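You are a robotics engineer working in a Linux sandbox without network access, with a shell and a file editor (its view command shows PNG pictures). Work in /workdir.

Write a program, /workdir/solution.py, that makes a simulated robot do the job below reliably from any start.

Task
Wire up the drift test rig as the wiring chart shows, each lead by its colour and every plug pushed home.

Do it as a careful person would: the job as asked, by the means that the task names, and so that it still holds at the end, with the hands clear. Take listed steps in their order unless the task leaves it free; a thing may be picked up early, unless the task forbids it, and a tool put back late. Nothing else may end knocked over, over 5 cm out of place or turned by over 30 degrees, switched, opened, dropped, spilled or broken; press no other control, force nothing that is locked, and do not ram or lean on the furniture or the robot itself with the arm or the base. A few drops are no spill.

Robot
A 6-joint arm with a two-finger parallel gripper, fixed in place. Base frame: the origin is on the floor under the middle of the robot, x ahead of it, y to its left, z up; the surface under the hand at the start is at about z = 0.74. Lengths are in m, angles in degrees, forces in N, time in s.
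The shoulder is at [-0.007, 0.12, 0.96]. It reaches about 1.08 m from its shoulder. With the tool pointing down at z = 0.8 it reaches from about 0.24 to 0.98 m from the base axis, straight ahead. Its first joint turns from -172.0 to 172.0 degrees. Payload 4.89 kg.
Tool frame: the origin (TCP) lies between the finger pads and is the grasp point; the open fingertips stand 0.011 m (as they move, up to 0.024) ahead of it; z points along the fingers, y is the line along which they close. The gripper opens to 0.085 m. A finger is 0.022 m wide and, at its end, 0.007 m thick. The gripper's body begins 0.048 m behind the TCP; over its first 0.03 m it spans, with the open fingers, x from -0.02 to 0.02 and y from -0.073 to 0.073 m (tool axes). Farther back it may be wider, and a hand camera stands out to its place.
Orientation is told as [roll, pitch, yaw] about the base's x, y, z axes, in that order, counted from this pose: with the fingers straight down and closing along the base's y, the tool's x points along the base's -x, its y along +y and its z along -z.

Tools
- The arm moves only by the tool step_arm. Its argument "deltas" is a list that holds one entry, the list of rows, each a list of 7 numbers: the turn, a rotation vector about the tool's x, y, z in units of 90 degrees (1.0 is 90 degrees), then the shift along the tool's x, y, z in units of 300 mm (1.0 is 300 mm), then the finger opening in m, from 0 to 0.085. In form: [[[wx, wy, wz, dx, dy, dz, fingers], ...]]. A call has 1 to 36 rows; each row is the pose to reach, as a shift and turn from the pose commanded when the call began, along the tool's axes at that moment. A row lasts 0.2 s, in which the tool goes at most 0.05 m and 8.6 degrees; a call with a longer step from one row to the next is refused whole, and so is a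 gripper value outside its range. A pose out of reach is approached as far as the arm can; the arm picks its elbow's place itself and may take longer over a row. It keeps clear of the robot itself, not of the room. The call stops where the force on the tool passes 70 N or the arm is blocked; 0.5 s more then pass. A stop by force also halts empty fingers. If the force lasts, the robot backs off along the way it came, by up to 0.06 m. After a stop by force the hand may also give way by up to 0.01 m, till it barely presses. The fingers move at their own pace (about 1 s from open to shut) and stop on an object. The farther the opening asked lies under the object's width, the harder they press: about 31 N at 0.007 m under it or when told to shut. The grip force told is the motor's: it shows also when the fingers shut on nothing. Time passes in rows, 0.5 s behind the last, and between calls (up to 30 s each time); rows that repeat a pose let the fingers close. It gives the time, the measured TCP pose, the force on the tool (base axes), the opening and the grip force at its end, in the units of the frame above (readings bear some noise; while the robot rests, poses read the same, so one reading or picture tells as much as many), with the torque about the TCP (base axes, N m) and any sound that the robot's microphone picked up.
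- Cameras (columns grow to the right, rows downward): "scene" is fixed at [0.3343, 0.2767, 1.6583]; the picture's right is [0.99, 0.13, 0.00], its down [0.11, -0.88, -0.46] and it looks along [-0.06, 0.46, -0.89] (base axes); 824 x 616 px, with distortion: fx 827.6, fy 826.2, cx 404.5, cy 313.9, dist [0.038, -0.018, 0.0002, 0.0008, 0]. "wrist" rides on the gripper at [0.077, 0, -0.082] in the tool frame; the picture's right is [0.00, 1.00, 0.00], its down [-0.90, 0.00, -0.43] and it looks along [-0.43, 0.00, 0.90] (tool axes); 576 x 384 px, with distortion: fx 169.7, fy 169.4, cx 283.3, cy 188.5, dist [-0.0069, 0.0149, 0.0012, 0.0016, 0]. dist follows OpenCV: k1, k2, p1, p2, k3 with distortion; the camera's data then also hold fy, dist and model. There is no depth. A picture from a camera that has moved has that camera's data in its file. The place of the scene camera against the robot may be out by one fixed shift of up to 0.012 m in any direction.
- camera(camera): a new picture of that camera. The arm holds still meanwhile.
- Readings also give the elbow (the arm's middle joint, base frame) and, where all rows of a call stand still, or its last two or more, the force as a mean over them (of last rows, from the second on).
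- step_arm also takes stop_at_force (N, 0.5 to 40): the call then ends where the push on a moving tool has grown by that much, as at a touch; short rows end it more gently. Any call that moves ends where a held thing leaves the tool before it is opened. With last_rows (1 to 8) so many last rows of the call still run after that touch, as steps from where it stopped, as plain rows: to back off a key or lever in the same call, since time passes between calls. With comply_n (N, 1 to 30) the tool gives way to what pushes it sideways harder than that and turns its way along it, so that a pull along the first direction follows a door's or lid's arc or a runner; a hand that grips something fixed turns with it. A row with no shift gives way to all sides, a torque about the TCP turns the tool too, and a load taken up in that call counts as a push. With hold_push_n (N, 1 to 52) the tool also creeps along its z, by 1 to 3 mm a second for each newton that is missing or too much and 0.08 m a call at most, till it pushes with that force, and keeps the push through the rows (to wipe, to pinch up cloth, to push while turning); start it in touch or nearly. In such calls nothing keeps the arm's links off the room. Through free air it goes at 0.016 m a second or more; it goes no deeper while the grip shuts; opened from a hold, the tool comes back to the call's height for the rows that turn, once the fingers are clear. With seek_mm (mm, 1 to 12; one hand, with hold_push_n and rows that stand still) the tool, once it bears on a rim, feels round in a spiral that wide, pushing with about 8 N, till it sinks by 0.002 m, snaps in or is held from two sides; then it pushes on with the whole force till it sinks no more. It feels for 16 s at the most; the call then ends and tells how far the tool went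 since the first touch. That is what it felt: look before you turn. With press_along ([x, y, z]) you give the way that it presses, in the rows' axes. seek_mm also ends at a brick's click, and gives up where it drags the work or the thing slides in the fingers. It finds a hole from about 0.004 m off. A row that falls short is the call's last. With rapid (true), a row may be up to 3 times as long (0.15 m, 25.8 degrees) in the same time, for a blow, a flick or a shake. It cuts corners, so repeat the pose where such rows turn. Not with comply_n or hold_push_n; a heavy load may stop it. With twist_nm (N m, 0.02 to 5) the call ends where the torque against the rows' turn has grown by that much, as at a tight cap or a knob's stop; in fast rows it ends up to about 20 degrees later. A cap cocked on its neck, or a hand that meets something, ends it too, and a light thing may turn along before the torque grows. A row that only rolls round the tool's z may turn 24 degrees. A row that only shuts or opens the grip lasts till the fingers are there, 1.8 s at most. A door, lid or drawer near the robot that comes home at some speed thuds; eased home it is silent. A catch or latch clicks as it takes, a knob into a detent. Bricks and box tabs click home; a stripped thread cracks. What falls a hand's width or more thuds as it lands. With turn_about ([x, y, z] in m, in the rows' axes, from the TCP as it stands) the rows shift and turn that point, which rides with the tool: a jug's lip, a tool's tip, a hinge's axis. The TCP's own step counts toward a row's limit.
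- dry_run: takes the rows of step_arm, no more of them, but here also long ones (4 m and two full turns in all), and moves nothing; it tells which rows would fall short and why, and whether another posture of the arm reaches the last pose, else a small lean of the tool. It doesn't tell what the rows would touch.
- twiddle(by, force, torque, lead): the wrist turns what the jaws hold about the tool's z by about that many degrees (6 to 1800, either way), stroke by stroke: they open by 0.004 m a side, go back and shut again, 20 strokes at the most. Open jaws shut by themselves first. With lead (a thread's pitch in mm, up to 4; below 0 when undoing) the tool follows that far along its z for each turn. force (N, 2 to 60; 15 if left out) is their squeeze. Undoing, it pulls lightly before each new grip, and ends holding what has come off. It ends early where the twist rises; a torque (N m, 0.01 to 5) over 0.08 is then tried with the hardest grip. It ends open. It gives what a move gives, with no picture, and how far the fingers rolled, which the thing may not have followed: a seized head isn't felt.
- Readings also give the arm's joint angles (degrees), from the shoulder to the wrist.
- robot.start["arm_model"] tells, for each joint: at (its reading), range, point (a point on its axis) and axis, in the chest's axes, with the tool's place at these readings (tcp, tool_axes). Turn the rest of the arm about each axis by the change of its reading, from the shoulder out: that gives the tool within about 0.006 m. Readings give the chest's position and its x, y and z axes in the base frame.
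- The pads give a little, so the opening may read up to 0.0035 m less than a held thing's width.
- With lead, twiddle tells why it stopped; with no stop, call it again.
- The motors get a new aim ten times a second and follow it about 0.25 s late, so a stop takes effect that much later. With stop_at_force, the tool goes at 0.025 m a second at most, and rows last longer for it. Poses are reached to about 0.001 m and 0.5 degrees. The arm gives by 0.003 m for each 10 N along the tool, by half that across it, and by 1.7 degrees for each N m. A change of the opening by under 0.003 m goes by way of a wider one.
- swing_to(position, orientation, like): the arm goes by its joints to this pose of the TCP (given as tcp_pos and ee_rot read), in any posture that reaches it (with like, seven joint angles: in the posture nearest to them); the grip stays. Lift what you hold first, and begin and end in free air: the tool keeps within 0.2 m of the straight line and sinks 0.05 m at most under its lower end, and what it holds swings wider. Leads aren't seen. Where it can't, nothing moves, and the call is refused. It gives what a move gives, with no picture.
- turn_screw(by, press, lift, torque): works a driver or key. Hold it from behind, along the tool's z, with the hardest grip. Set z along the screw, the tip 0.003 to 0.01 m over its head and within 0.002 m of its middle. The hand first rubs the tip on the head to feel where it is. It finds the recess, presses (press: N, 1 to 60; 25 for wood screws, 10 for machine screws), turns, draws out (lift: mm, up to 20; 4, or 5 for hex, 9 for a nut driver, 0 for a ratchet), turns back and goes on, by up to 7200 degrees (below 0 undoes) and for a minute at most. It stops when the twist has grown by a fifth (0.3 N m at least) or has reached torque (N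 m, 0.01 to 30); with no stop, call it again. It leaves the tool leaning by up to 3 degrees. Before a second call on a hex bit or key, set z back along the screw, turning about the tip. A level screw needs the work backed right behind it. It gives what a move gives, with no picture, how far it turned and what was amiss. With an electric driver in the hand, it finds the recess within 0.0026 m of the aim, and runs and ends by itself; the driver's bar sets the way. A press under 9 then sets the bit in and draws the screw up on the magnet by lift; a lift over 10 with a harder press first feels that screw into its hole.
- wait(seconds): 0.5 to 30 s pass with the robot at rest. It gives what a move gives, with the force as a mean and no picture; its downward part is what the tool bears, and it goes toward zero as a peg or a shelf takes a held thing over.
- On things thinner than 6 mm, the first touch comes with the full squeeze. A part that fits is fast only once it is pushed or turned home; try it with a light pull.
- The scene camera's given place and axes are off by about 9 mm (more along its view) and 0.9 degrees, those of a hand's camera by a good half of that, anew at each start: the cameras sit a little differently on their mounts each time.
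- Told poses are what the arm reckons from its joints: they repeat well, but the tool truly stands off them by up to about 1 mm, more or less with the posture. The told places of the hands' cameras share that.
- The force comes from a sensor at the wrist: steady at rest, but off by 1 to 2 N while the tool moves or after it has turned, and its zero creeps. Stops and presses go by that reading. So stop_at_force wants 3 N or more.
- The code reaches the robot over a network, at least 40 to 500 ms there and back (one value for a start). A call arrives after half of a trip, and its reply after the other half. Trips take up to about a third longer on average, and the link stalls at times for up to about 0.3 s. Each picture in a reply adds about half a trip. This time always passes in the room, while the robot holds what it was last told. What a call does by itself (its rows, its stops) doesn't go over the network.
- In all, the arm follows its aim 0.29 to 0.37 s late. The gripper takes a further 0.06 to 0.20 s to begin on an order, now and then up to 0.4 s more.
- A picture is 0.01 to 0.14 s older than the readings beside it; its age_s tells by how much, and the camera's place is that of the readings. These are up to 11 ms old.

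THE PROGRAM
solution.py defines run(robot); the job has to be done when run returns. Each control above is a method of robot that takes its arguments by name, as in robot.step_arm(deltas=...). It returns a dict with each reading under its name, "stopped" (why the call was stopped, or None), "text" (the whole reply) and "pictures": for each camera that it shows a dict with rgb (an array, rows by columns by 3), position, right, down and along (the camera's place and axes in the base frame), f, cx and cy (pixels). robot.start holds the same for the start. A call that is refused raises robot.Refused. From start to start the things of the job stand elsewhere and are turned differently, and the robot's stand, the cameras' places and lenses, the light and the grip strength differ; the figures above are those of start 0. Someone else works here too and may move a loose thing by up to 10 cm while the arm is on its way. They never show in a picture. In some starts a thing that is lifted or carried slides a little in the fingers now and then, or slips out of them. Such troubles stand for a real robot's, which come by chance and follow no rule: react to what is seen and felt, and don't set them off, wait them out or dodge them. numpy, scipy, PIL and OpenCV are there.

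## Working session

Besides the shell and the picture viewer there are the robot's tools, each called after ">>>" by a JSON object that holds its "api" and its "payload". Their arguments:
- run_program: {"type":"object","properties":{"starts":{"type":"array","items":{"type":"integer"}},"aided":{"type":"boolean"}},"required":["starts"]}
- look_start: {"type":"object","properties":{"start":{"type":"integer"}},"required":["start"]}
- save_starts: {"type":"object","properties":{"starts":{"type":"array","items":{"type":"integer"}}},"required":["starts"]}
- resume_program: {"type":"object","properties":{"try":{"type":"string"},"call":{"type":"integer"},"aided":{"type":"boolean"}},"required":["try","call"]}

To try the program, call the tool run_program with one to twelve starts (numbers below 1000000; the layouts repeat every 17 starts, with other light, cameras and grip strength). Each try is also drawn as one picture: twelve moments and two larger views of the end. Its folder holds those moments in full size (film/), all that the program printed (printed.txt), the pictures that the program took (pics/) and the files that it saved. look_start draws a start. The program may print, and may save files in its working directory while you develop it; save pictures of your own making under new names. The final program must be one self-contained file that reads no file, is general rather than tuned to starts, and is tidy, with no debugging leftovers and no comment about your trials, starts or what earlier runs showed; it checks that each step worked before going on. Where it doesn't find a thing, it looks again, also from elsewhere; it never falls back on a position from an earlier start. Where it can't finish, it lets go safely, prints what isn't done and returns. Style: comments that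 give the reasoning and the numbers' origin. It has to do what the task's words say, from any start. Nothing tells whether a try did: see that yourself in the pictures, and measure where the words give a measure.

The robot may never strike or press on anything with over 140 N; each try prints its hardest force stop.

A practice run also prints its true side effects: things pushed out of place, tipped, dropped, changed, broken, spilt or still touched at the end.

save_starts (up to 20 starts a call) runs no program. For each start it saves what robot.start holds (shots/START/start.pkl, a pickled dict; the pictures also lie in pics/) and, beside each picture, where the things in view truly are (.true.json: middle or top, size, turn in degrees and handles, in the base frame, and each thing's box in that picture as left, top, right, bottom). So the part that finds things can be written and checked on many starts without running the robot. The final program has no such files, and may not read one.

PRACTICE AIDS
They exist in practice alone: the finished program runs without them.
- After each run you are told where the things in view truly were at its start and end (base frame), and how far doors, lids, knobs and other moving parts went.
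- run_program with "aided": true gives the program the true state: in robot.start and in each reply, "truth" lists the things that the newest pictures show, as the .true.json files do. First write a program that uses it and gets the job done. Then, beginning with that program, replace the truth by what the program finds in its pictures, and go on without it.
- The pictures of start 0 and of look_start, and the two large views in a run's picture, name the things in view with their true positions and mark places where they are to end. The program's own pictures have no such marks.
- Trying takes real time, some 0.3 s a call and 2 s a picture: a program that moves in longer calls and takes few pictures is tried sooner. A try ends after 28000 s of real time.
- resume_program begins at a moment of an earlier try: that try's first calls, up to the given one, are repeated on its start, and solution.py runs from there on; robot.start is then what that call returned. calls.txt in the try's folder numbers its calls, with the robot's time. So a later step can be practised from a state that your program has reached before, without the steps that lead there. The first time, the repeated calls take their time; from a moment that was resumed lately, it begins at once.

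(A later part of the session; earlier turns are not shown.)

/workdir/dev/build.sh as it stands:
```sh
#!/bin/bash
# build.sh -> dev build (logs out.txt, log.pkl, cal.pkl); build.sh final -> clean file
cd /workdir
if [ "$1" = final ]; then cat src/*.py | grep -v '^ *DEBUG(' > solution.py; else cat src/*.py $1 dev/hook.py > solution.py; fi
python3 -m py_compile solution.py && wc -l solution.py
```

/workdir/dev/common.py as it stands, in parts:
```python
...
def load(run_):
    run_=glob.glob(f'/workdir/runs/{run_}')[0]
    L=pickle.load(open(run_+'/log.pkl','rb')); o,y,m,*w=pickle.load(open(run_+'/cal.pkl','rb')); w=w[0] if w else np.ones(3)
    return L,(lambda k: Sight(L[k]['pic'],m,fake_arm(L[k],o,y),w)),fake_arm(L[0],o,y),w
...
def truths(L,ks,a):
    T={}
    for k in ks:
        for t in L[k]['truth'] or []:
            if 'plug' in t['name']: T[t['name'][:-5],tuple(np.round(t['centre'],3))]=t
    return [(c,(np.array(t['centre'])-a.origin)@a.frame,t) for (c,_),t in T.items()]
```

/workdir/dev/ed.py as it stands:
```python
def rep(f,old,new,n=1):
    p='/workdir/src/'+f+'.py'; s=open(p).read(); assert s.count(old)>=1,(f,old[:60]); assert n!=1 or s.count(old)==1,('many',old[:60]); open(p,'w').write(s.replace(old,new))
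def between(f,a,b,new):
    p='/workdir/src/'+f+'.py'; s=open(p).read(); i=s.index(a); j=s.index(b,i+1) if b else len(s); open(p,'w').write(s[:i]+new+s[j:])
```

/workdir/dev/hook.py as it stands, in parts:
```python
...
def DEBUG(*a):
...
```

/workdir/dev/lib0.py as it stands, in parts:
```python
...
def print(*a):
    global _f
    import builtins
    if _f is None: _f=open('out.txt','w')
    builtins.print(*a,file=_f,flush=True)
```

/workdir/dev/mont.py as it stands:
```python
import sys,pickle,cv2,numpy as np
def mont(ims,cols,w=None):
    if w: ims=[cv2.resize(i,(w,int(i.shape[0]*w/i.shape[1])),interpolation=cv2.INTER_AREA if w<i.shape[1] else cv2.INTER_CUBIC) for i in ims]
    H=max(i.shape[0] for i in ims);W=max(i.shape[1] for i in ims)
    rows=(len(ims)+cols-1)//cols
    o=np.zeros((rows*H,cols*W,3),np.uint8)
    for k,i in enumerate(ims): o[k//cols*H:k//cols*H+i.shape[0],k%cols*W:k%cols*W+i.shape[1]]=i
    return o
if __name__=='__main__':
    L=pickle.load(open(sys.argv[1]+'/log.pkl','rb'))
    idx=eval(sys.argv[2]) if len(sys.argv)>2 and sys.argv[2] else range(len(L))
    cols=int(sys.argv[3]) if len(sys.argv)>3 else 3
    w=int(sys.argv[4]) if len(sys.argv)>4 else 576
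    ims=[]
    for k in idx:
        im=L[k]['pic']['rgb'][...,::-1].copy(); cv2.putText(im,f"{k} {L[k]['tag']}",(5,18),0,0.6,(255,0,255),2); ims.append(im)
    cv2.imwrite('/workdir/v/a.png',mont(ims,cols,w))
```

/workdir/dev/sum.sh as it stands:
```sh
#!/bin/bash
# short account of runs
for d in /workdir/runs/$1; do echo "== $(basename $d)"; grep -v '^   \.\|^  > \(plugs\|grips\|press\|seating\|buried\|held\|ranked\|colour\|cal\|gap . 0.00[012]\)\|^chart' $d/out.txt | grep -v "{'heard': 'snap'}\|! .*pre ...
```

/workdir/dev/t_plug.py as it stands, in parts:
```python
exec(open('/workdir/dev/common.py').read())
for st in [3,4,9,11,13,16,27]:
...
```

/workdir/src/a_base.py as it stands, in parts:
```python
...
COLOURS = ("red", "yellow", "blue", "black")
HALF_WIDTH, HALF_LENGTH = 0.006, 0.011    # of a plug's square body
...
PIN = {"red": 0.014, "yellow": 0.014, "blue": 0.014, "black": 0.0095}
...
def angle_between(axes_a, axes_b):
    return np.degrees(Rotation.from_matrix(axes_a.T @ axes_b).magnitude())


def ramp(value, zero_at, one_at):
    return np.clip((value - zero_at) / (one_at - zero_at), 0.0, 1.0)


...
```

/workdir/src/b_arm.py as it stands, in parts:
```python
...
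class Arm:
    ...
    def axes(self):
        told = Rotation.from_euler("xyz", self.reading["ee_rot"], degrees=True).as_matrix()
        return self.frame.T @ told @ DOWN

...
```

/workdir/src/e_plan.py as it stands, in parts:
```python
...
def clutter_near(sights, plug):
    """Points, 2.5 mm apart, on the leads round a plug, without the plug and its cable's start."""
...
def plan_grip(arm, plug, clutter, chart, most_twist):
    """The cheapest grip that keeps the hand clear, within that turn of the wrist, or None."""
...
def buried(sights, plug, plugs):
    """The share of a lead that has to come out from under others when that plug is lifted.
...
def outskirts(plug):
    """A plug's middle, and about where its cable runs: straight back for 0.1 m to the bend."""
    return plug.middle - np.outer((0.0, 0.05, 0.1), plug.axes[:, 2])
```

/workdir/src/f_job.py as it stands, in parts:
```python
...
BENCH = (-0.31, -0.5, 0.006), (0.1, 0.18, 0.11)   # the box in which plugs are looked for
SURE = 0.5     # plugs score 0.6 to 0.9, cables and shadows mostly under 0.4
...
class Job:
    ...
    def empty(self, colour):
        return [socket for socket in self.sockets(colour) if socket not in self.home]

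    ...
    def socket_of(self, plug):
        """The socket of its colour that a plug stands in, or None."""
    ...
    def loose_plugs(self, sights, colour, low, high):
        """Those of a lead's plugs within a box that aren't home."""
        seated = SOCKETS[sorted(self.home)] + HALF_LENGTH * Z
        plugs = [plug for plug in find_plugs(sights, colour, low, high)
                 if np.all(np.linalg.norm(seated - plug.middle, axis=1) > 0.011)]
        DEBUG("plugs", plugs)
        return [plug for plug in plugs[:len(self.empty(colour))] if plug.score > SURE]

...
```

```bash
cd /workdir && dev/sum.sh '013*'
```

```text
== 013_start34
  ! #31 bad<move F[-0.7, 2.8, 1.7] w0.0296  {'heard': 'thud, thud'}
INJECT slip yellow first [ -96. -130.  166.]
trying again: the yellow plug has left the fingers
 hov1; OK black L 5 V; 
INJECT slide black 8 [-0.0005 -0.     -0.0023]
 hov8;  hov4;  hov8;  hov3;  hov4;  hov7;  hov7;  hov3; OK black PS 5 V; 
  ! #142 bad<move F[0.0, -0.3, -0.1] w0.0296  {'heard': 'thud'}
INJECT slip blue first [-69. -20. 189.]
trying again: the blue plug has left the fingers
  ! #170 find_hole<plug_in F[-0.2, -0.2, -0.1] w0.012 guard 
 hov2;  hovC;  hovC; 
trying again: the blue plug does not snap into OUT
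  ! #194 put_down<free_hand F[0.3, 0.5, 1.4] w0.012 the force on the tool changed by as much as was ask 
 hov1; OK red L 1;  hov2; OK red X;  hov7;  hov11;  hov5;  hov9;  hov9;  hov6;  hov5;  hov16;  hov6; OK yellow L 2;  hov0; OK yellow Y; 
  ! #374 find_hole<plug_in F[0.3, -0.8, 0.9] w0.0116 guard 
 hov10;  hov7;  hov16; 
trying again: the blue plug has left the fingers
 hov1;  hov4;  hovC; OK blue OUT; 
trying again: from near by, no blue plug can be gripped where one was seen
trying again: from near by, no blue plug can be gripped where one was seen
trying again: from near by, no blue plug can be gripped where one was seen
 hov1; OK blue L 3; 
done: all eight plugs are home, as the chart shows
real 1142 cpu 83
== 013_start35
 hov1; OK red L 1; 
INJECT slide red -24 [-0.0008  0.      0.0001]
 hov21;  hov28;  hov25;  hov34;  hovC; 
trying again: the red plug does not snap into X
 hov2; OK red X; 
  ! #141 bad<move F[0.2, -1.2, -0.6] w0.0299  {'heard': 'thud'}
INJECT slip blue first [-108. -134.  169.]
trying again: the blue plug has left the fingers
 hov1; OK yellow Y; 
INJECT slip yellow begun [   0. -122.   59.]
trying again: the yellow plug has left the fingers
 hov2; OK black PS 5 V;  hov0; OK black L 5 V;  hov0; OK blue OUT;  hov0; OK blue L 3;  hov2;  hov7;  hov2; OK yellow L 2; 
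done: all eight plugs are home, as the chart shows
real 756 cpu 65
== 013_start37
 hov3; OK red L 1;  hov2; OK red X;  hov1; OK yellow Y;  hov2; OK yellow L 2;  hov1; OK blue L 3;  hov1; OK blue OUT; 
  ! #212 bad<move F[-0.3, 2.0, 0.4] w0.0299  {'heard': 'thud'}
INJECT slip black first [ -97. -218.  175.]
trying again: the black plug has left the fingers
 hov1; OK black PS 5 V; 
trying again: from near by, no black plug can be gripped where one was seen
trying again: from near by, no black plug can be gripped where one was seen
trying again: from near by, no black plug can be gripped where one was seen
INJECT slide black -18 [-0.0033 -0.      0.0024]
 hov24;  hov34;  hov32;  hov41;  hovC; 
trying again: the black plug does not snap into L 5 V
trying again: from near by, no black plug can be gripped where one was seen
 hov2; OK black L 5 V; 
done: all eight plugs are home, as the chart shows
real 766 cpu 57
== 013_start41
 hov5; OK red L 1; 
INJECT slip red begun [ 0.  0. 58.]
trying again: the red plug has left the fingers
 hov4; OK red X; 
  ! #115 bad<move F[1.2, -5.2, -0.3] w0.0299  {'heard': 'thud'}
INJECT slip yellow first [ -91. -123.  167.]
trying again: the yellow plug has left the fingers
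 hov1; OK blue OUT;  hov2; OK blue L 3; 
  ! #220 bad<move F[1.7, 0.8, 2.2] w0.0297  {'heard': 'thud'}
INJECT slip yellow first [-115. -118.  164.]
trying again: the yellow plug has left the fingers
 hov4; OK black L 5 V;  hov2; OK black PS 5 V;  hov1;  hov2; OK yellow L 2;  hov1; OK yellow Y; 
done: all eight plugs are home, as the chart shows
real 659 cpu 58
== 013_start44
INJECT slide yellow -19 [ 0.002  -0.     -0.0024]
 hov16;  hov21;  hov15;  hov22;  hov23;  hov20;  hov21;  hov31;  hovC; 
trying again: the yellow plug does not snap into Y
 hov1; OK red L 1;  hov2; OK red X; 
trying again: the fingers shut to 0.0152 m, not on a plug's flats
 hov1; OK black PS 5 V;  hov3; OK black L 5 V; 
trying again: the fingers shut to 0.0152 m, not on a plug's flats
trying again: the fingers shut to 0.0156 m, not on a plug's flats
 hov1; OK blue OUT; 
INJECT slip blue begun [ -39. -173.   59.]
trying again: the blue plug has left the fingers
INJECT slip blue begun [ -41. -204.   58.]
trying again: the blue plug has left the fingers
 hov2; OK blue L 3;  hov1; OK yellow L 2;  hov1; OK yellow Y; 
done: all eight plugs are home, as the chart shows
real 837 cpu 64
== 013_start47
  ! #31 bad<move F[1.9, 1.8, -1.0] w0.03  {'heard': 'thud'}
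INJECT slip red first [ -97. -113.  173.]
trying again: the red plug has left the fingers
INJECT slide yellow -17 [ 0.003  -0.     -0.0004]
 hov15;  hov21;  hov15;  hov22;  hov24;  hov23;  hov24;  hov35;  hovC; 
trying again: the yellow plug does not snap into Y
  ! #122 bad<move F[1.9, 1.9, -0.4] w0.03  {'heard': 'thud'}
INJECT slip yellow first [-100. -121.  171.]
trying again: the yellow plug has left the fingers
 hov0; OK black PS 5 V;  hov1; OK black L 5 V;  hov6;  hov9;  hov3;  hov7;  hov7;  hov4;  hov3;  hov13;  hov2; OK red L 1;  hov1; OK red X;  hov5; OK yellow Y;  hov3; OK yellow L 2;  hov1; OK blue OUT;  hov1; OK blue L 3; 
done: all eight plugs are home, as the chart shows
real 876 cpu 66
```

```bash
cd /workdir && cat > dev/near.sh <<'EOF'
#!/bin/bash
# near.sh RUN pattern before : condensed log lines before a pattern
grep -v '^   \..*\(travel\|unload\|is_caught\|fingers\)' /workdir/runs/$1/out.txt | grep -v "pic .*look_from" | grep -B${3:-8} "$2" | sed -E 's/step<//; s/<plug_in<work//; s/wrist sight<//; s/ f\[[^]]*\]//g; s/np.float64//g; s/  +/ /g' | cut -c1-${4:-170}
EOF
chmod +x dev/near.sh; dev/near.sh 013_start34 "from near by" 8 | grep -v "pic"; grep -B7 "from near by" runs/013_start34/out.txt | grep -o "pic [0-9]*" | tr '\n' ' '; echo; dev/near.sh 013_start37 "from near by" 8 | grep -v pic;  grep -B7 "from near by" runs/013_start37/out.txt | grep -o "pic [0-9]*" | tr '\n' ' '; grep -B9 "shut to" runs/013_start44/out.txt | grep -o "pic [0-9]*" | tr '\n' ' '
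```

```text
 > plugs [blue 0.57 [ -0.2 -225.6 60.2] d[-0.42 0.31 -0.85]; blue 0.36 [ -66.4 -394.3 10.2] d[-0.5 0.43 0.75]; blue 0.00 [ 35.7 -239.7 18.7] d[-0. 0.07 -1. ]; blue 0.00 [
 > grips [cost 3.7 slant 32 op 0.024 att [-74. -20. -8.]] 
 > ranked [('blue', -4.1)] 
 > plugs [blue 0.00 [ 5.2 -230.7 52.4] d[-0.23 0.13 -0.97]] 
 > grips [] 
trying again: from near by, no blue plug can be gripped where one was seen
 > plugs [blue 0.57 [ -0.8 -225.5 61.6] d[-0.41 0.32 -0.85]; blue 0.36 [ -66.5 -393.8 10.5] d[-0.52 0.42 0.74]; blue 0.32 [-133.2 -394.3 7.5] d[-0.98 -0.07 0.17]; blue 0.
 > grips [cost 3.4 slant 32 op 0.024 att [-73. -19. -7.]] 
 > ranked [('blue', -0.3)] 
 > plugs [blue 0.43 [ 4.3 -229.5 53.8] d[-0.12 0. -0.99]; blue 0.36 [ -2.4 -223.6 64.4] d[-0.13 0.09 -0.99]] 
 > grips [] 
trying again: from near by, no blue plug can be gripped where one was seen
--
 > plugs [blue 0.57 [ -0.4 -225.6 60.5] d[-0.42 0.32 -0.85]; blue 0.22 [ -24.9 -434.3 67.1] d[ 0.51 -0.79 -0.35]; blue 0.00 [ -62.2 -398.8 4.4] d[-0.36 0.68 0.64]; blue 0
 > grips [cost 3.6 slant 32 op 0.024 att [-73. -20. -7.]] 
 > ranked [('blue', 3.7)] 
 > plugs [blue 0.25 [ 1.9 -227.3 68.4] d[ 0.17 -0.13 0.98]; blue 0.00 [ 4.8 -230. 52.7] d[-0.13 -0.01 -0.99]] 
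 > grips [] 
trying again: from near by, no blue plug can be gripped where one was seen
pic 96 pic 97 pic 98 pic 103 pic 104 pic 105 pic 113 pic 114 pic 115 
 > plugs [black 0.89 [ -21. -360. 18.9] d[-0.26 0.06 -0.96]; black 0.00 [ 72. -285. 21.3] d[ 0.98 0.02 -0.18]] 
 > grips [cost 0.0 slant 40 op 0.024 att [ 94. 15. -44.]] 
 > ranked [('black', -6.0)] 
 > plugs [] 
 > grips [] 
trying again: from near by, no black plug can be gripped where one was seen
--
 > plugs [black 0.77 [ 1.6 -359.5 21.1] d[-0.05 0.09 -0.99]; black 0.45 [ -10.3 -298.3 60.6] d[-0.37 0.42 -0.83]; black 0.37 [ -28.5 -277.2 66.5] d[ 0.43 -0.41 -0.8 ]; bl
 > grips [cost 0.0 slant 40 op 0.024 att [ 95. 2. -45.]] 
 > ranked [('black', -2.0)] 
 > plugs [black 0.37 [ 1.7 -346.1 15.1] d[-0.99 0.03 0.13]; black 0.34 [ 16.9 -374.5 23.8] d[-0.21 -0.9 0.38]] 
 > grips [] 
trying again: from near by, no black plug can be gripped where one was seen
--
 > plugs [black 0.57 [ 26.9 -354.1 38.7] d[ 0.35 -0.4 -0.85]; black 0.50 [ 18.8 -344.7 43.1] d[ 0.13 -0.15 -0.98]; black 0.49 [ -10.6 -286.6 72.6] d[-0.02 -0. -1. ]] 
 > grips [cost 2.6 slant 40 op 0.024 att [ 87. -24. -18.]] 
 > ranked [('black', 7.0)] 
 > plugs [black 0.58 [ 35.8 -368.8 23. ] d[-0.97 0.05 0.23]; black 0.34 [ 30.8 -344.5 45.1] d[ 0.94 -0.31 0.12]] 
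 > grips [None] 
trying again: from near by, no black plug can be gripped where one was seen
--
 > plugs [black 0.61 [ 106.5 -442.4 64.9] d[ 0.78 -0.61 -0.14]; black 0.54 [ 80.9 -421.1 67.4] d[-0.72 0.69 0.1 ]; black 0.27 [ -40.3 -272.7 72.5] d[-0.26 0.34 0.91]] 
 > grips [cost 0.0 slant 40 op 0.024 att [143. 4. 42.]] 
 > ranked [('black', 10.0)] 
 > plugs [] 
 > grips [] 
trying again: from near by, no black plug can be gripped where one was seen
pic 69 pic 70 pic 71 pic 82 pic 83 pic 84 pic 92 pic 93 pic 94 pic 106 pic 107 pic 108 pic 34 pic 35 pic 56 pic 57 pic 63 pic 64 
```

```bash
cd /workdir && cat > /tmp/v.py <<'EOF'
exec(open('/workdir/dev/common.py').read())
ims=[]
for r,ks in (('013_start34',(94,98)),('013_start37',(67,69,71,84)),('013_start44',(34,35))):
    L,S,a,w=load(r)
    for k in ks:
        im=L[k]['pic']['rgb'][...,::-1].copy(); cv2.putText(im,f"{r[-2:]} {k}",(5,18),0,0.6,(255,0,255),2); ims.append(im)
    print(r,[(c,(p*1000).round(),t['tilt']) for c,p,t in truths(L,ks[:2],a) if t['tilt']>3])
cv2.imwrite('/workdir/v/a.png',mont(ims,3,500))
EOF
python3 /tmp/v.py
```

```text
013_start34 [('blue', array([  -0., -224.,   59.]), 31)]
013_start37 [('black', array([ -21., -360.,   19.]), 16)]
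013_start44 [('yellow', array([-54.,  12.,   6.]), 90), ('yellow', array([-81., -54.,   7.]), 86), ('blue', array([-91.,  49.,   6.]), 90), ('blue', array([-88.,   3.,   6.]), 90), ('black', array([ -85., -181.,    6.]), 90), ('black', array([ -87., -227.,    6.]), 90)]
```

View /workdir/v/a.png

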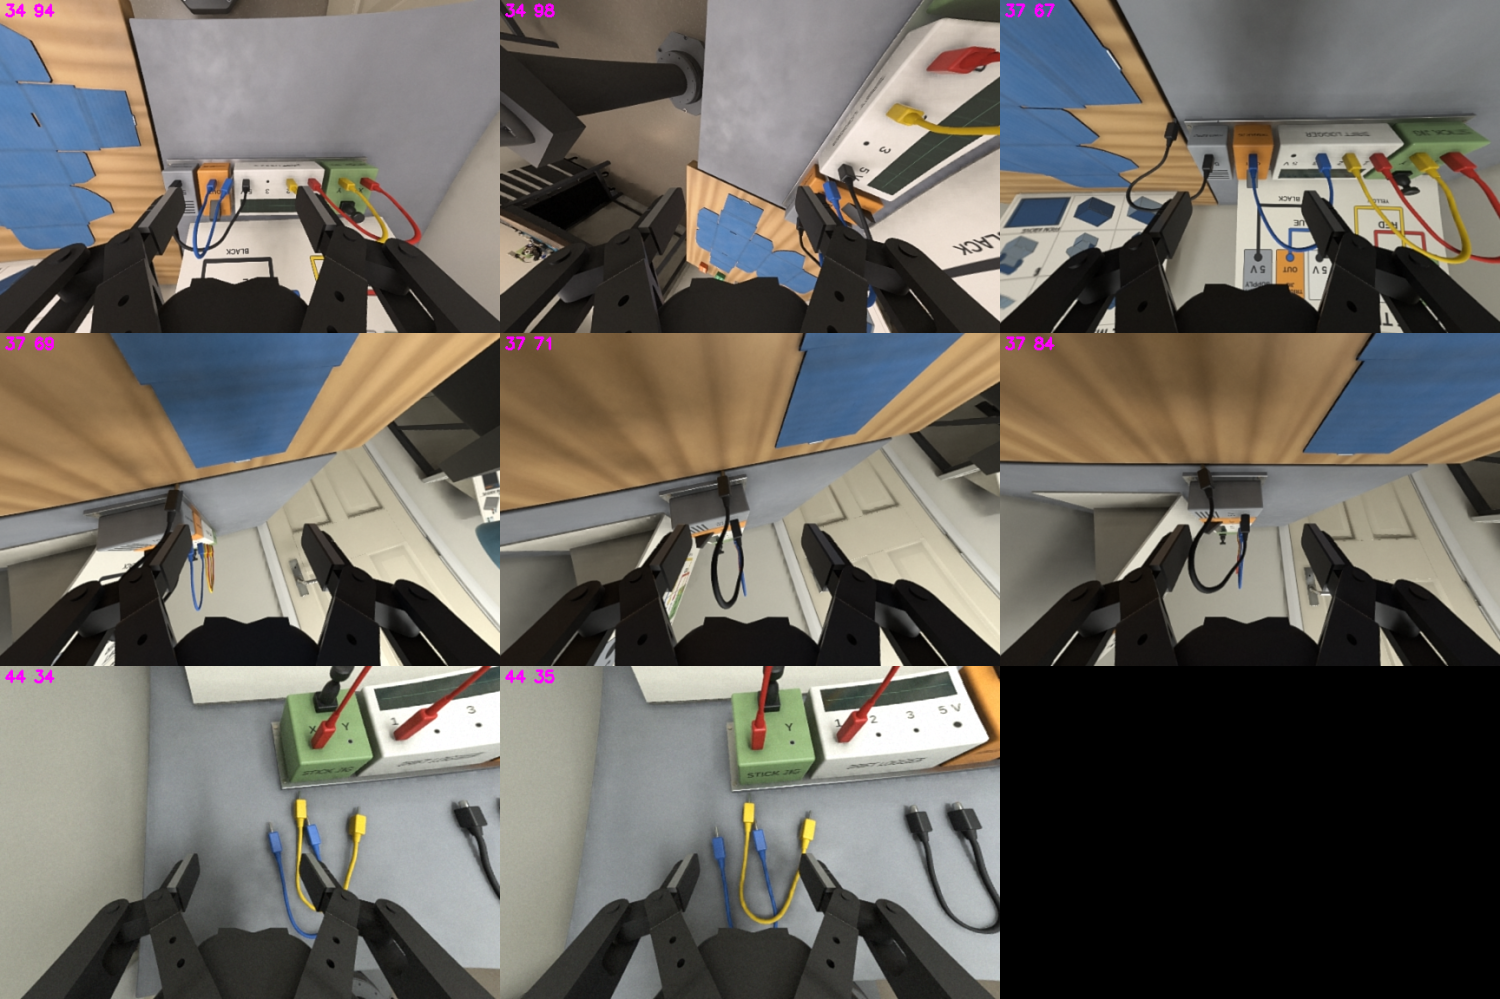

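```bash
cd /workdir && dev/near.sh 013_start34 "does not snap" 34 150 | grep -v "^ \. .*press\|plugs\|grips"; dev/near.sh 013_start34 "#374 " 14 150 | grep -v "move<"; grep -n "pic.*check_colour" runs/013_start34/out.txt | awk '{print $3,$5}' | tr '\n' ' '
```

```text
 . #146 t=276.5 let_go<free_hand<work [0.2212, 0.6987, 0.9905] [-2.3, 47.1, -128.4] F [-0.2, -0.4, 0.1] w 0.024 0.1 q7 -167.3 
 > ranked [('red', 31.9); ('red', 22.0); ('yellow', 24.4); ('yellow', 25.5); ('blue', 7.2); ('blue', 23.3)] 
 . #156 pic 39 look_closely<work
 . #158 pic 40 look_closely<work
 . #160 pic 41 look_closely<work
 . #162 t=312.5 move<pick [0.2257, 0.7467, 0.8017] [31.5, 25.5, -96.4] F [0.6, 9.0, 5.7] w 0.0236 0.0 q7 172.2 
 . #163 t=314.7 pick [0.2387, 0.7538, 0.7822] [31.3, 25.9, -96.4] F [-0.1, 0.0, 0.3] w 0.0236 0.1 q7 171.3 
 > held Held(colour='blue', tip=array([0.0132, 0. , 0.0466]), slant=(39.97082234133506)) true-belief [ 0.4 -0.5 0.4] tilt 74
 . #165 t=323.2 move<carry<_faulty_carry<plug_in [0.4061, 0.577, 0.9496] [0.1, -39.8, 45.0] F [-0.5, -5.8, -4.0] w 0.012 41.7 q7 2.5 
 . #166 t=324.8 move<carry<_faulty_carry<plug_in [0.4226, 0.5951, 0.8626] [-0.2, -40.1, 45.2] F [-0.2, -5.9, -3.0] w 0.012 42.0 q7 2.5 
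 . #167 t=327.0 move<carry<_faulty_carry<plug_in [0.4692, 0.6409, 0.843] [-0.2, -40.1, 45.1] F [-0.6, -6.0, -3.8] w 0.012 41.7 q7 2.1 
 . #168 pic 42 check_colour
 > colour {'red': (0.0), 'yellow': (0.0), 'blue': (0.4442340604218763), 'black': (0.5254126131015808)} 
 . #169 t=328.2 move<find_hole [0.4682, 0.6409, 0.843] [0.1, -39.6, 44.9] F [-0.7, -6.2, -3.8] w 0.012 42.0 q7 2.3 
 ! #170 t=329.9 find_hole [0.4689, 0.6406, 0.837] [0.2, -40.7, 45.4] F [-0.2, -0.2, -0.1] w 0.012 42.0 q7 1.8 stopped in row 5: the force on the tool 
 > hover [0.0007 0.0001 0.0076] [-0.2828 0.0002 -0.1 ] true-belief [0.8 0.7 0.4] tilt 2
 > press [ 0.0011 -0.2497 -0.003 ] [-0.7777 0.2126 7.4 ] true-belief [ 0.5 0.5 -0. ] tilt 2
 > press [ 0.0015 -0.2498 -0.0045] [-3.8892 -0.2097 34.9 ] true-belief [ 0.5 0.4 -0.4] tilt 1
 > caught [[ 1.0376 -2.9917 0.21 ]; [1.0844 4.0369 0.53 ]; [0.1066 0.8131 0.22 ]] 
 . #181 t=348.9 seat [0.4686, 0.6408, 0.8261] [0.2, -39.6, 44.8] F [-0.3, 0.1, 1.2] w 0.0176 0.0 q7 2.3 
 > press [-0.0004 -0.2502 -0.0053] [-5.9389 1.2765 29.3 ] true-belief [-1. 0.8 0.3] tilt 6
 > caught [[-1.2263 -4.7298 2.01 ]; [-0.5644 2.1217 2.66 ]; [0.0569 0.4525 2.62 ]] 
 . #190 t=364.9 move<withdraw<seat<plug_in [0.469, 0.6405, 0.8371] [0.2, -39.7, 44.8] F [-0.2, -0.6, -0.8] w 0.012 41.7 q7 2.3 
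trying again: the blue plug does not snap into trigger jig OUT
 . #360 pic 77 look_closely<work
 . #362 pic 78 look_closely<work
 . #364 pic 79 look_closely<work
 > plugs [blue 0.58 [ -88. -228.2 5.7] d[ 0.73 -0.66 0.17]; blue 0.55 [ -75.8 -218.4 13.1] d[ 0.78 -0.55 -0.32]; blue 0.35 [ -87. -228.5 24.3] d[ 0.4 
 > grips [cost 23.9 slant 48 op 0.024 att [138. -3. 52.]] 
 . #367 t=688.2 pick [0.3859, 0.606, 0.7659] [-4.4, 51.8, 179.8] F [-1.1, -1.1, 2.9] w 0.024 0.0 q7 -131.0 
 > held Held(colour='blue', tip=array([0.0144, 0. , 0.046 ]), slant=(47.985292502981316)) true-belief [ 6. -7. 0.9] tilt 90
 . #372 pic 80 check_colour
 > colour {'red': (0.0), 'yellow': (0.0), 'blue': (0.5494178644993537), 'black': (0.2690019594990084)} 
 ! #374 t=703.5 find_hole [0.4658, 0.6371, 0.8358] [0.1, -48.3, 45.1] F [0.3, -0.8, 0.9] w 0.0116 41.8 q7 1.9 stopped in row 5: the force on the tool 
#57 20 #85 27 #168 42 #218 50 #247 57 #279 65 #340 72 #372 80 #410 88 #508 123 
```

```bash
cd /workdir && python3 dev/mont.py runs/013_start34 "[41,42,78,80]" 2 576; grep -B3 -A12 "#185 " runs/013_start34/out.txt | sed -E 's/step<//; s/<plug_in<work//' | cut -c1-150 | head -12; grep -h "move<carry" runs/013*/out.txt | grep -o "F \[[^]]*\]" | tr -d 'F[],' | awk '{printf "%.0f\n", sqrt($1*$1+$2*$2+$3*$3)}' | sort -n | uniq -c | tr '\n' ';'
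```

```text
   . #183 t=354.2 press<push_home<seat [0.4679, 0.64, 0.8241] [-0.4, -40.8, 45.1] F [-5.1, -3.3, 29.3] w 0.012 41.7 q7 2.2  
  > press [-0.0004 -0.2502 -0.0053] [-5.9389  1.2765 29.3   ] true-belief [-1.   0.8  0.3] tilt 6
   . #184 t=355.4 unload<is_caught<seat [0.4684, 0.6403, 0.8244] [-0.2, -40.1, 45.0] F [-2.3, -0.7, 13.5] w 0.012 42.0 q7 2.3  
   . #185 t=356.5 unload<is_caught<seat [0.4688, 0.6406, 0.8248] [0.0, -39.7, 44.9] F [-2.1, -1.3, 5.8] w 0.012 41.5 q7 2.3  
   . #186 t=357.7 unload<is_caught<seat [0.4687, 0.6406, 0.825] [0.0, -39.7, 44.9] F [0.2, -0.3, 2.2] w 0.012 41.9 q7 2.3  
   . #187 t=359.4 is_caught<seat<plug_in [0.4684, 0.6409, 0.825] [-0.4, -39.7, 44.9] F [2.6, -4.1, 2.2] w 0.012 41.7 q7 2.5  
   . #188 t=361.1 is_caught<seat<plug_in [0.469, 0.6404, 0.8248] [0.5, -39.7, 44.8] F [-1.9, 1.2, 2.9] w 0.012 42.3 q7 2.2  
   . #189 t=362.7 is_caught<seat<plug_in [0.4688, 0.6405, 0.8248] [0.2, -39.8, 44.8] F [-0.2, 0.1, 2.9] w 0.012 41.4 q7 2.3  
  > caught [[-1.2263 -4.7298  2.01  ]; [-0.5644  2.1217  2.66  ]; [0.0569 0.4525 2.62  ]] 
   . #190 t=364.9 move<withdraw<seat<plug_in [0.469, 0.6405, 0.8371] [0.2, -39.7, 44.8] F [-0.2, -0.6, -0.8] w 0.012 41.7 q7 2.3  
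trying again: the blue plug does not snap into trigger jig OUT
   . #191 t=366.4 move<lift_to_front<put_down<free_hand [0.4402, 0.6121, 0.8491] [-0.1, -40.1, 45.0] F [0.1, 0.2, 0.2] w 0.012 42.1 q7 2.4  
      3 0;     22 1;     22 2;     22 3;     21 4;     11 5;     25 6;     17 7;      1 8;
```

View /workdir/v/a.png

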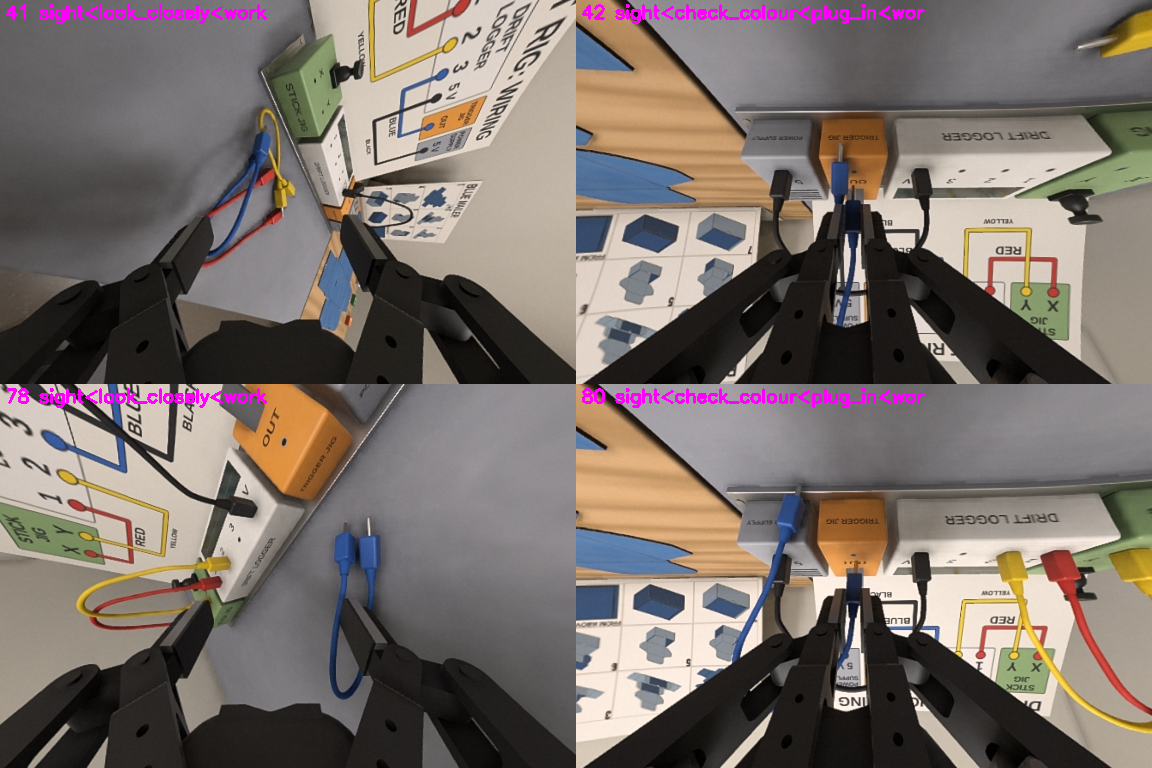

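```bash
cd /workdir && cat > /tmp/e.py <<'EOF'
import sys; sys.path.insert(0,'/workdir/dev')
from ed import rep, between
A='b_arm'; J='f_job'; P='e_plan'
rep(J,'''PROBES = ((0, 0), (2.7, 0), (-2.7, 0), (1.3, -2.3), (1.3, 2.3),
          (-1.3, -2.3), (-1.3, 2.3), (5.4, 0), (-5.4, 0), (0, 0))''','''PROBES = ((0, 0), (2.7, 0), (-2.7, 0), (5.4, 0), (-5.4, 0),
          (1.3, -2.3), (1.3, 2.3), (-1.3, -2.3), (-1.3, 2.3))''')
rep(J,'ROUNDS = 24    # eight plugs, and two more goes for each','ROUNDS = 32    # eight plugs, and three more goes for each')
rep(P,'def plan_grip(arm, plug, clutter, chart, most_twist):','def plan_grip(arm, plug, clutter, chart, failed, most_twist):')
rep(P,'''        # The hand's bulk should''','''        # After a failure, the same plug is taken from another side, or its fellow instead.
        cost += 5 * sum(np.linalg.norm(grip.plug.middle - plug.middle) < 0.008
                        and angle_between(grip.axes, axes) < 45 for grip in failed)
        # The hand's bulk should''')
rep(P,'''def settled(plug):''','''def pin_points(plug):
    """Points on a plug's bare pin, which has no colour to carve, as dense as those on a cable."""
    along = np.arange(HALF_LENGTH, HALF_LENGTH + PIN[plug.colour], 0.001)
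    return plug.middle + np.outer(along, plug.axes[:, 2])


def settled(plug):''')
rep(J,'''        self.held = None

    # Moving''','''        self.failed = []     # the grips of all failed goes
        self.held = None

    # Moving''')
between(J,'    def grips_on(','        DEBUG("ranked"','''    def lying_about(self):
        return [plug for colour in filter(self.empty, COLOURS) for plug in self.loose[colour]]

    def grips_on(self, sights, plugs, most_twist=360):
        grips = []
        for plug in plugs:
            pins = [pin_points(other) for other in self.lying_about()
                    if np.linalg.norm(other.middle - plug.middle) > 0.011]
            clutter = np.concatenate([clutter_near(sights, plug)] + pins)
            grips.append(plan_grip(self.arm, plug, clutter, self.chart, self.failed, most_twist))
        DEBUG("grips", grips)
        return [grip for grip in grips if grip]

    def best_grip(self, sights, colours):
        """The grip to go on with among those leads, or None."""
        found = {colour: self.loose_plugs(sights, colour, *BENCH) for colour in colours}
        self.loose.update(found)
        ranked = []
        for colour, plugs in found.items():
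            standing = [plug for plug in plugs if self.socket_of(plug) is not None]
            for grip in self.grips_on(sights, standing or plugs):
                # A lead on the rig is in the others' way; one under another would drag that along.
                # A pin that lies across the black cable doesn't show, so black waits a little too.
                on_rig = ramp(outskirts(grip.plug)[:, 0].max(), -0.05, -0.02)
                ranked.append((grip.cost - 22 * on_rig + 40 * buried(sights, grip.plug, plugs)
                               + 4 * (colour == "black") + 4 * self.troubles[colour]
                               + 8 * ramp(grip.plug.score, SURE + 0.1, SURE), grip))
''')
rep(J,'''        taken = [y for colour in COLOURS if colour != self.held.colour and self.empty(colour)
                 for plug in self.loose[colour] for y in outskirts(plug)[:, 1]]
''','''        taken = [y for plug in self.lying_about() if plug.colour != self.held.colour
                 for y in outskirts(plug)[:, 1]]
''')
rep(J,'''                    self.troubles[grip.plug.colour] += 1
''','''                    self.troubles[grip.plug.colour] += 1
                    self.failed.append(grip)
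''')
EOF
python3 /tmp/e.py; dev/build.sh dev/faults.py
cat > dev/moved.py <<'EOF'
import pickle,glob,sys,numpy as np
# aided runs: report leads whose true place jumps while lying on the bench, between consecutive pictures
for d in sorted(sum([glob.glob('/workdir/runs/'+p) for p in sys.argv[1:]],[])):
    try: L=pickle.load(open(d+'/log.pkl','rb'))
    except Exception: continue
    last={}; out=[]
    for k,l in enumerate(L):
        for t in l['truth'] or []:
            if t['name'].endswith('lead') or 'chart' in t['name']:
                c=np.array(t['centre']); p=last.get(t['name'])
                if p is not None and np.linalg.norm(c-p[1])>0.012 and abs(c[2]-p[1][2])<0.003 and (c[2]<0.75 or 'chart' in t['name']): out.append((t['name'],p[0],k,((c-p[1])*1000).round().astype(int).tolist()))
                last[t['name']]=(k,c)
    if out: print(d.split('/')[-1],out)
EOF
python3 dev/moved.py '006*' '008*' '010*' '011*' '013*'
```

```text
1377 solution.py
013_start34 [('red lead', 34, 35, [-14, 18, 1]), ('yellow lead', 49, 50, [94, -83, -2])]
013_start37 [('black lead', 57, 58, [37, -68, 0])]
013_start41 [('yellow lead', 34, 35, [-87, 248, 2]), ('yellow lead', 41, 42, [-77, -63, -1]), ('yellow lead', 63, 64, [-5, 100, 0])]
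```

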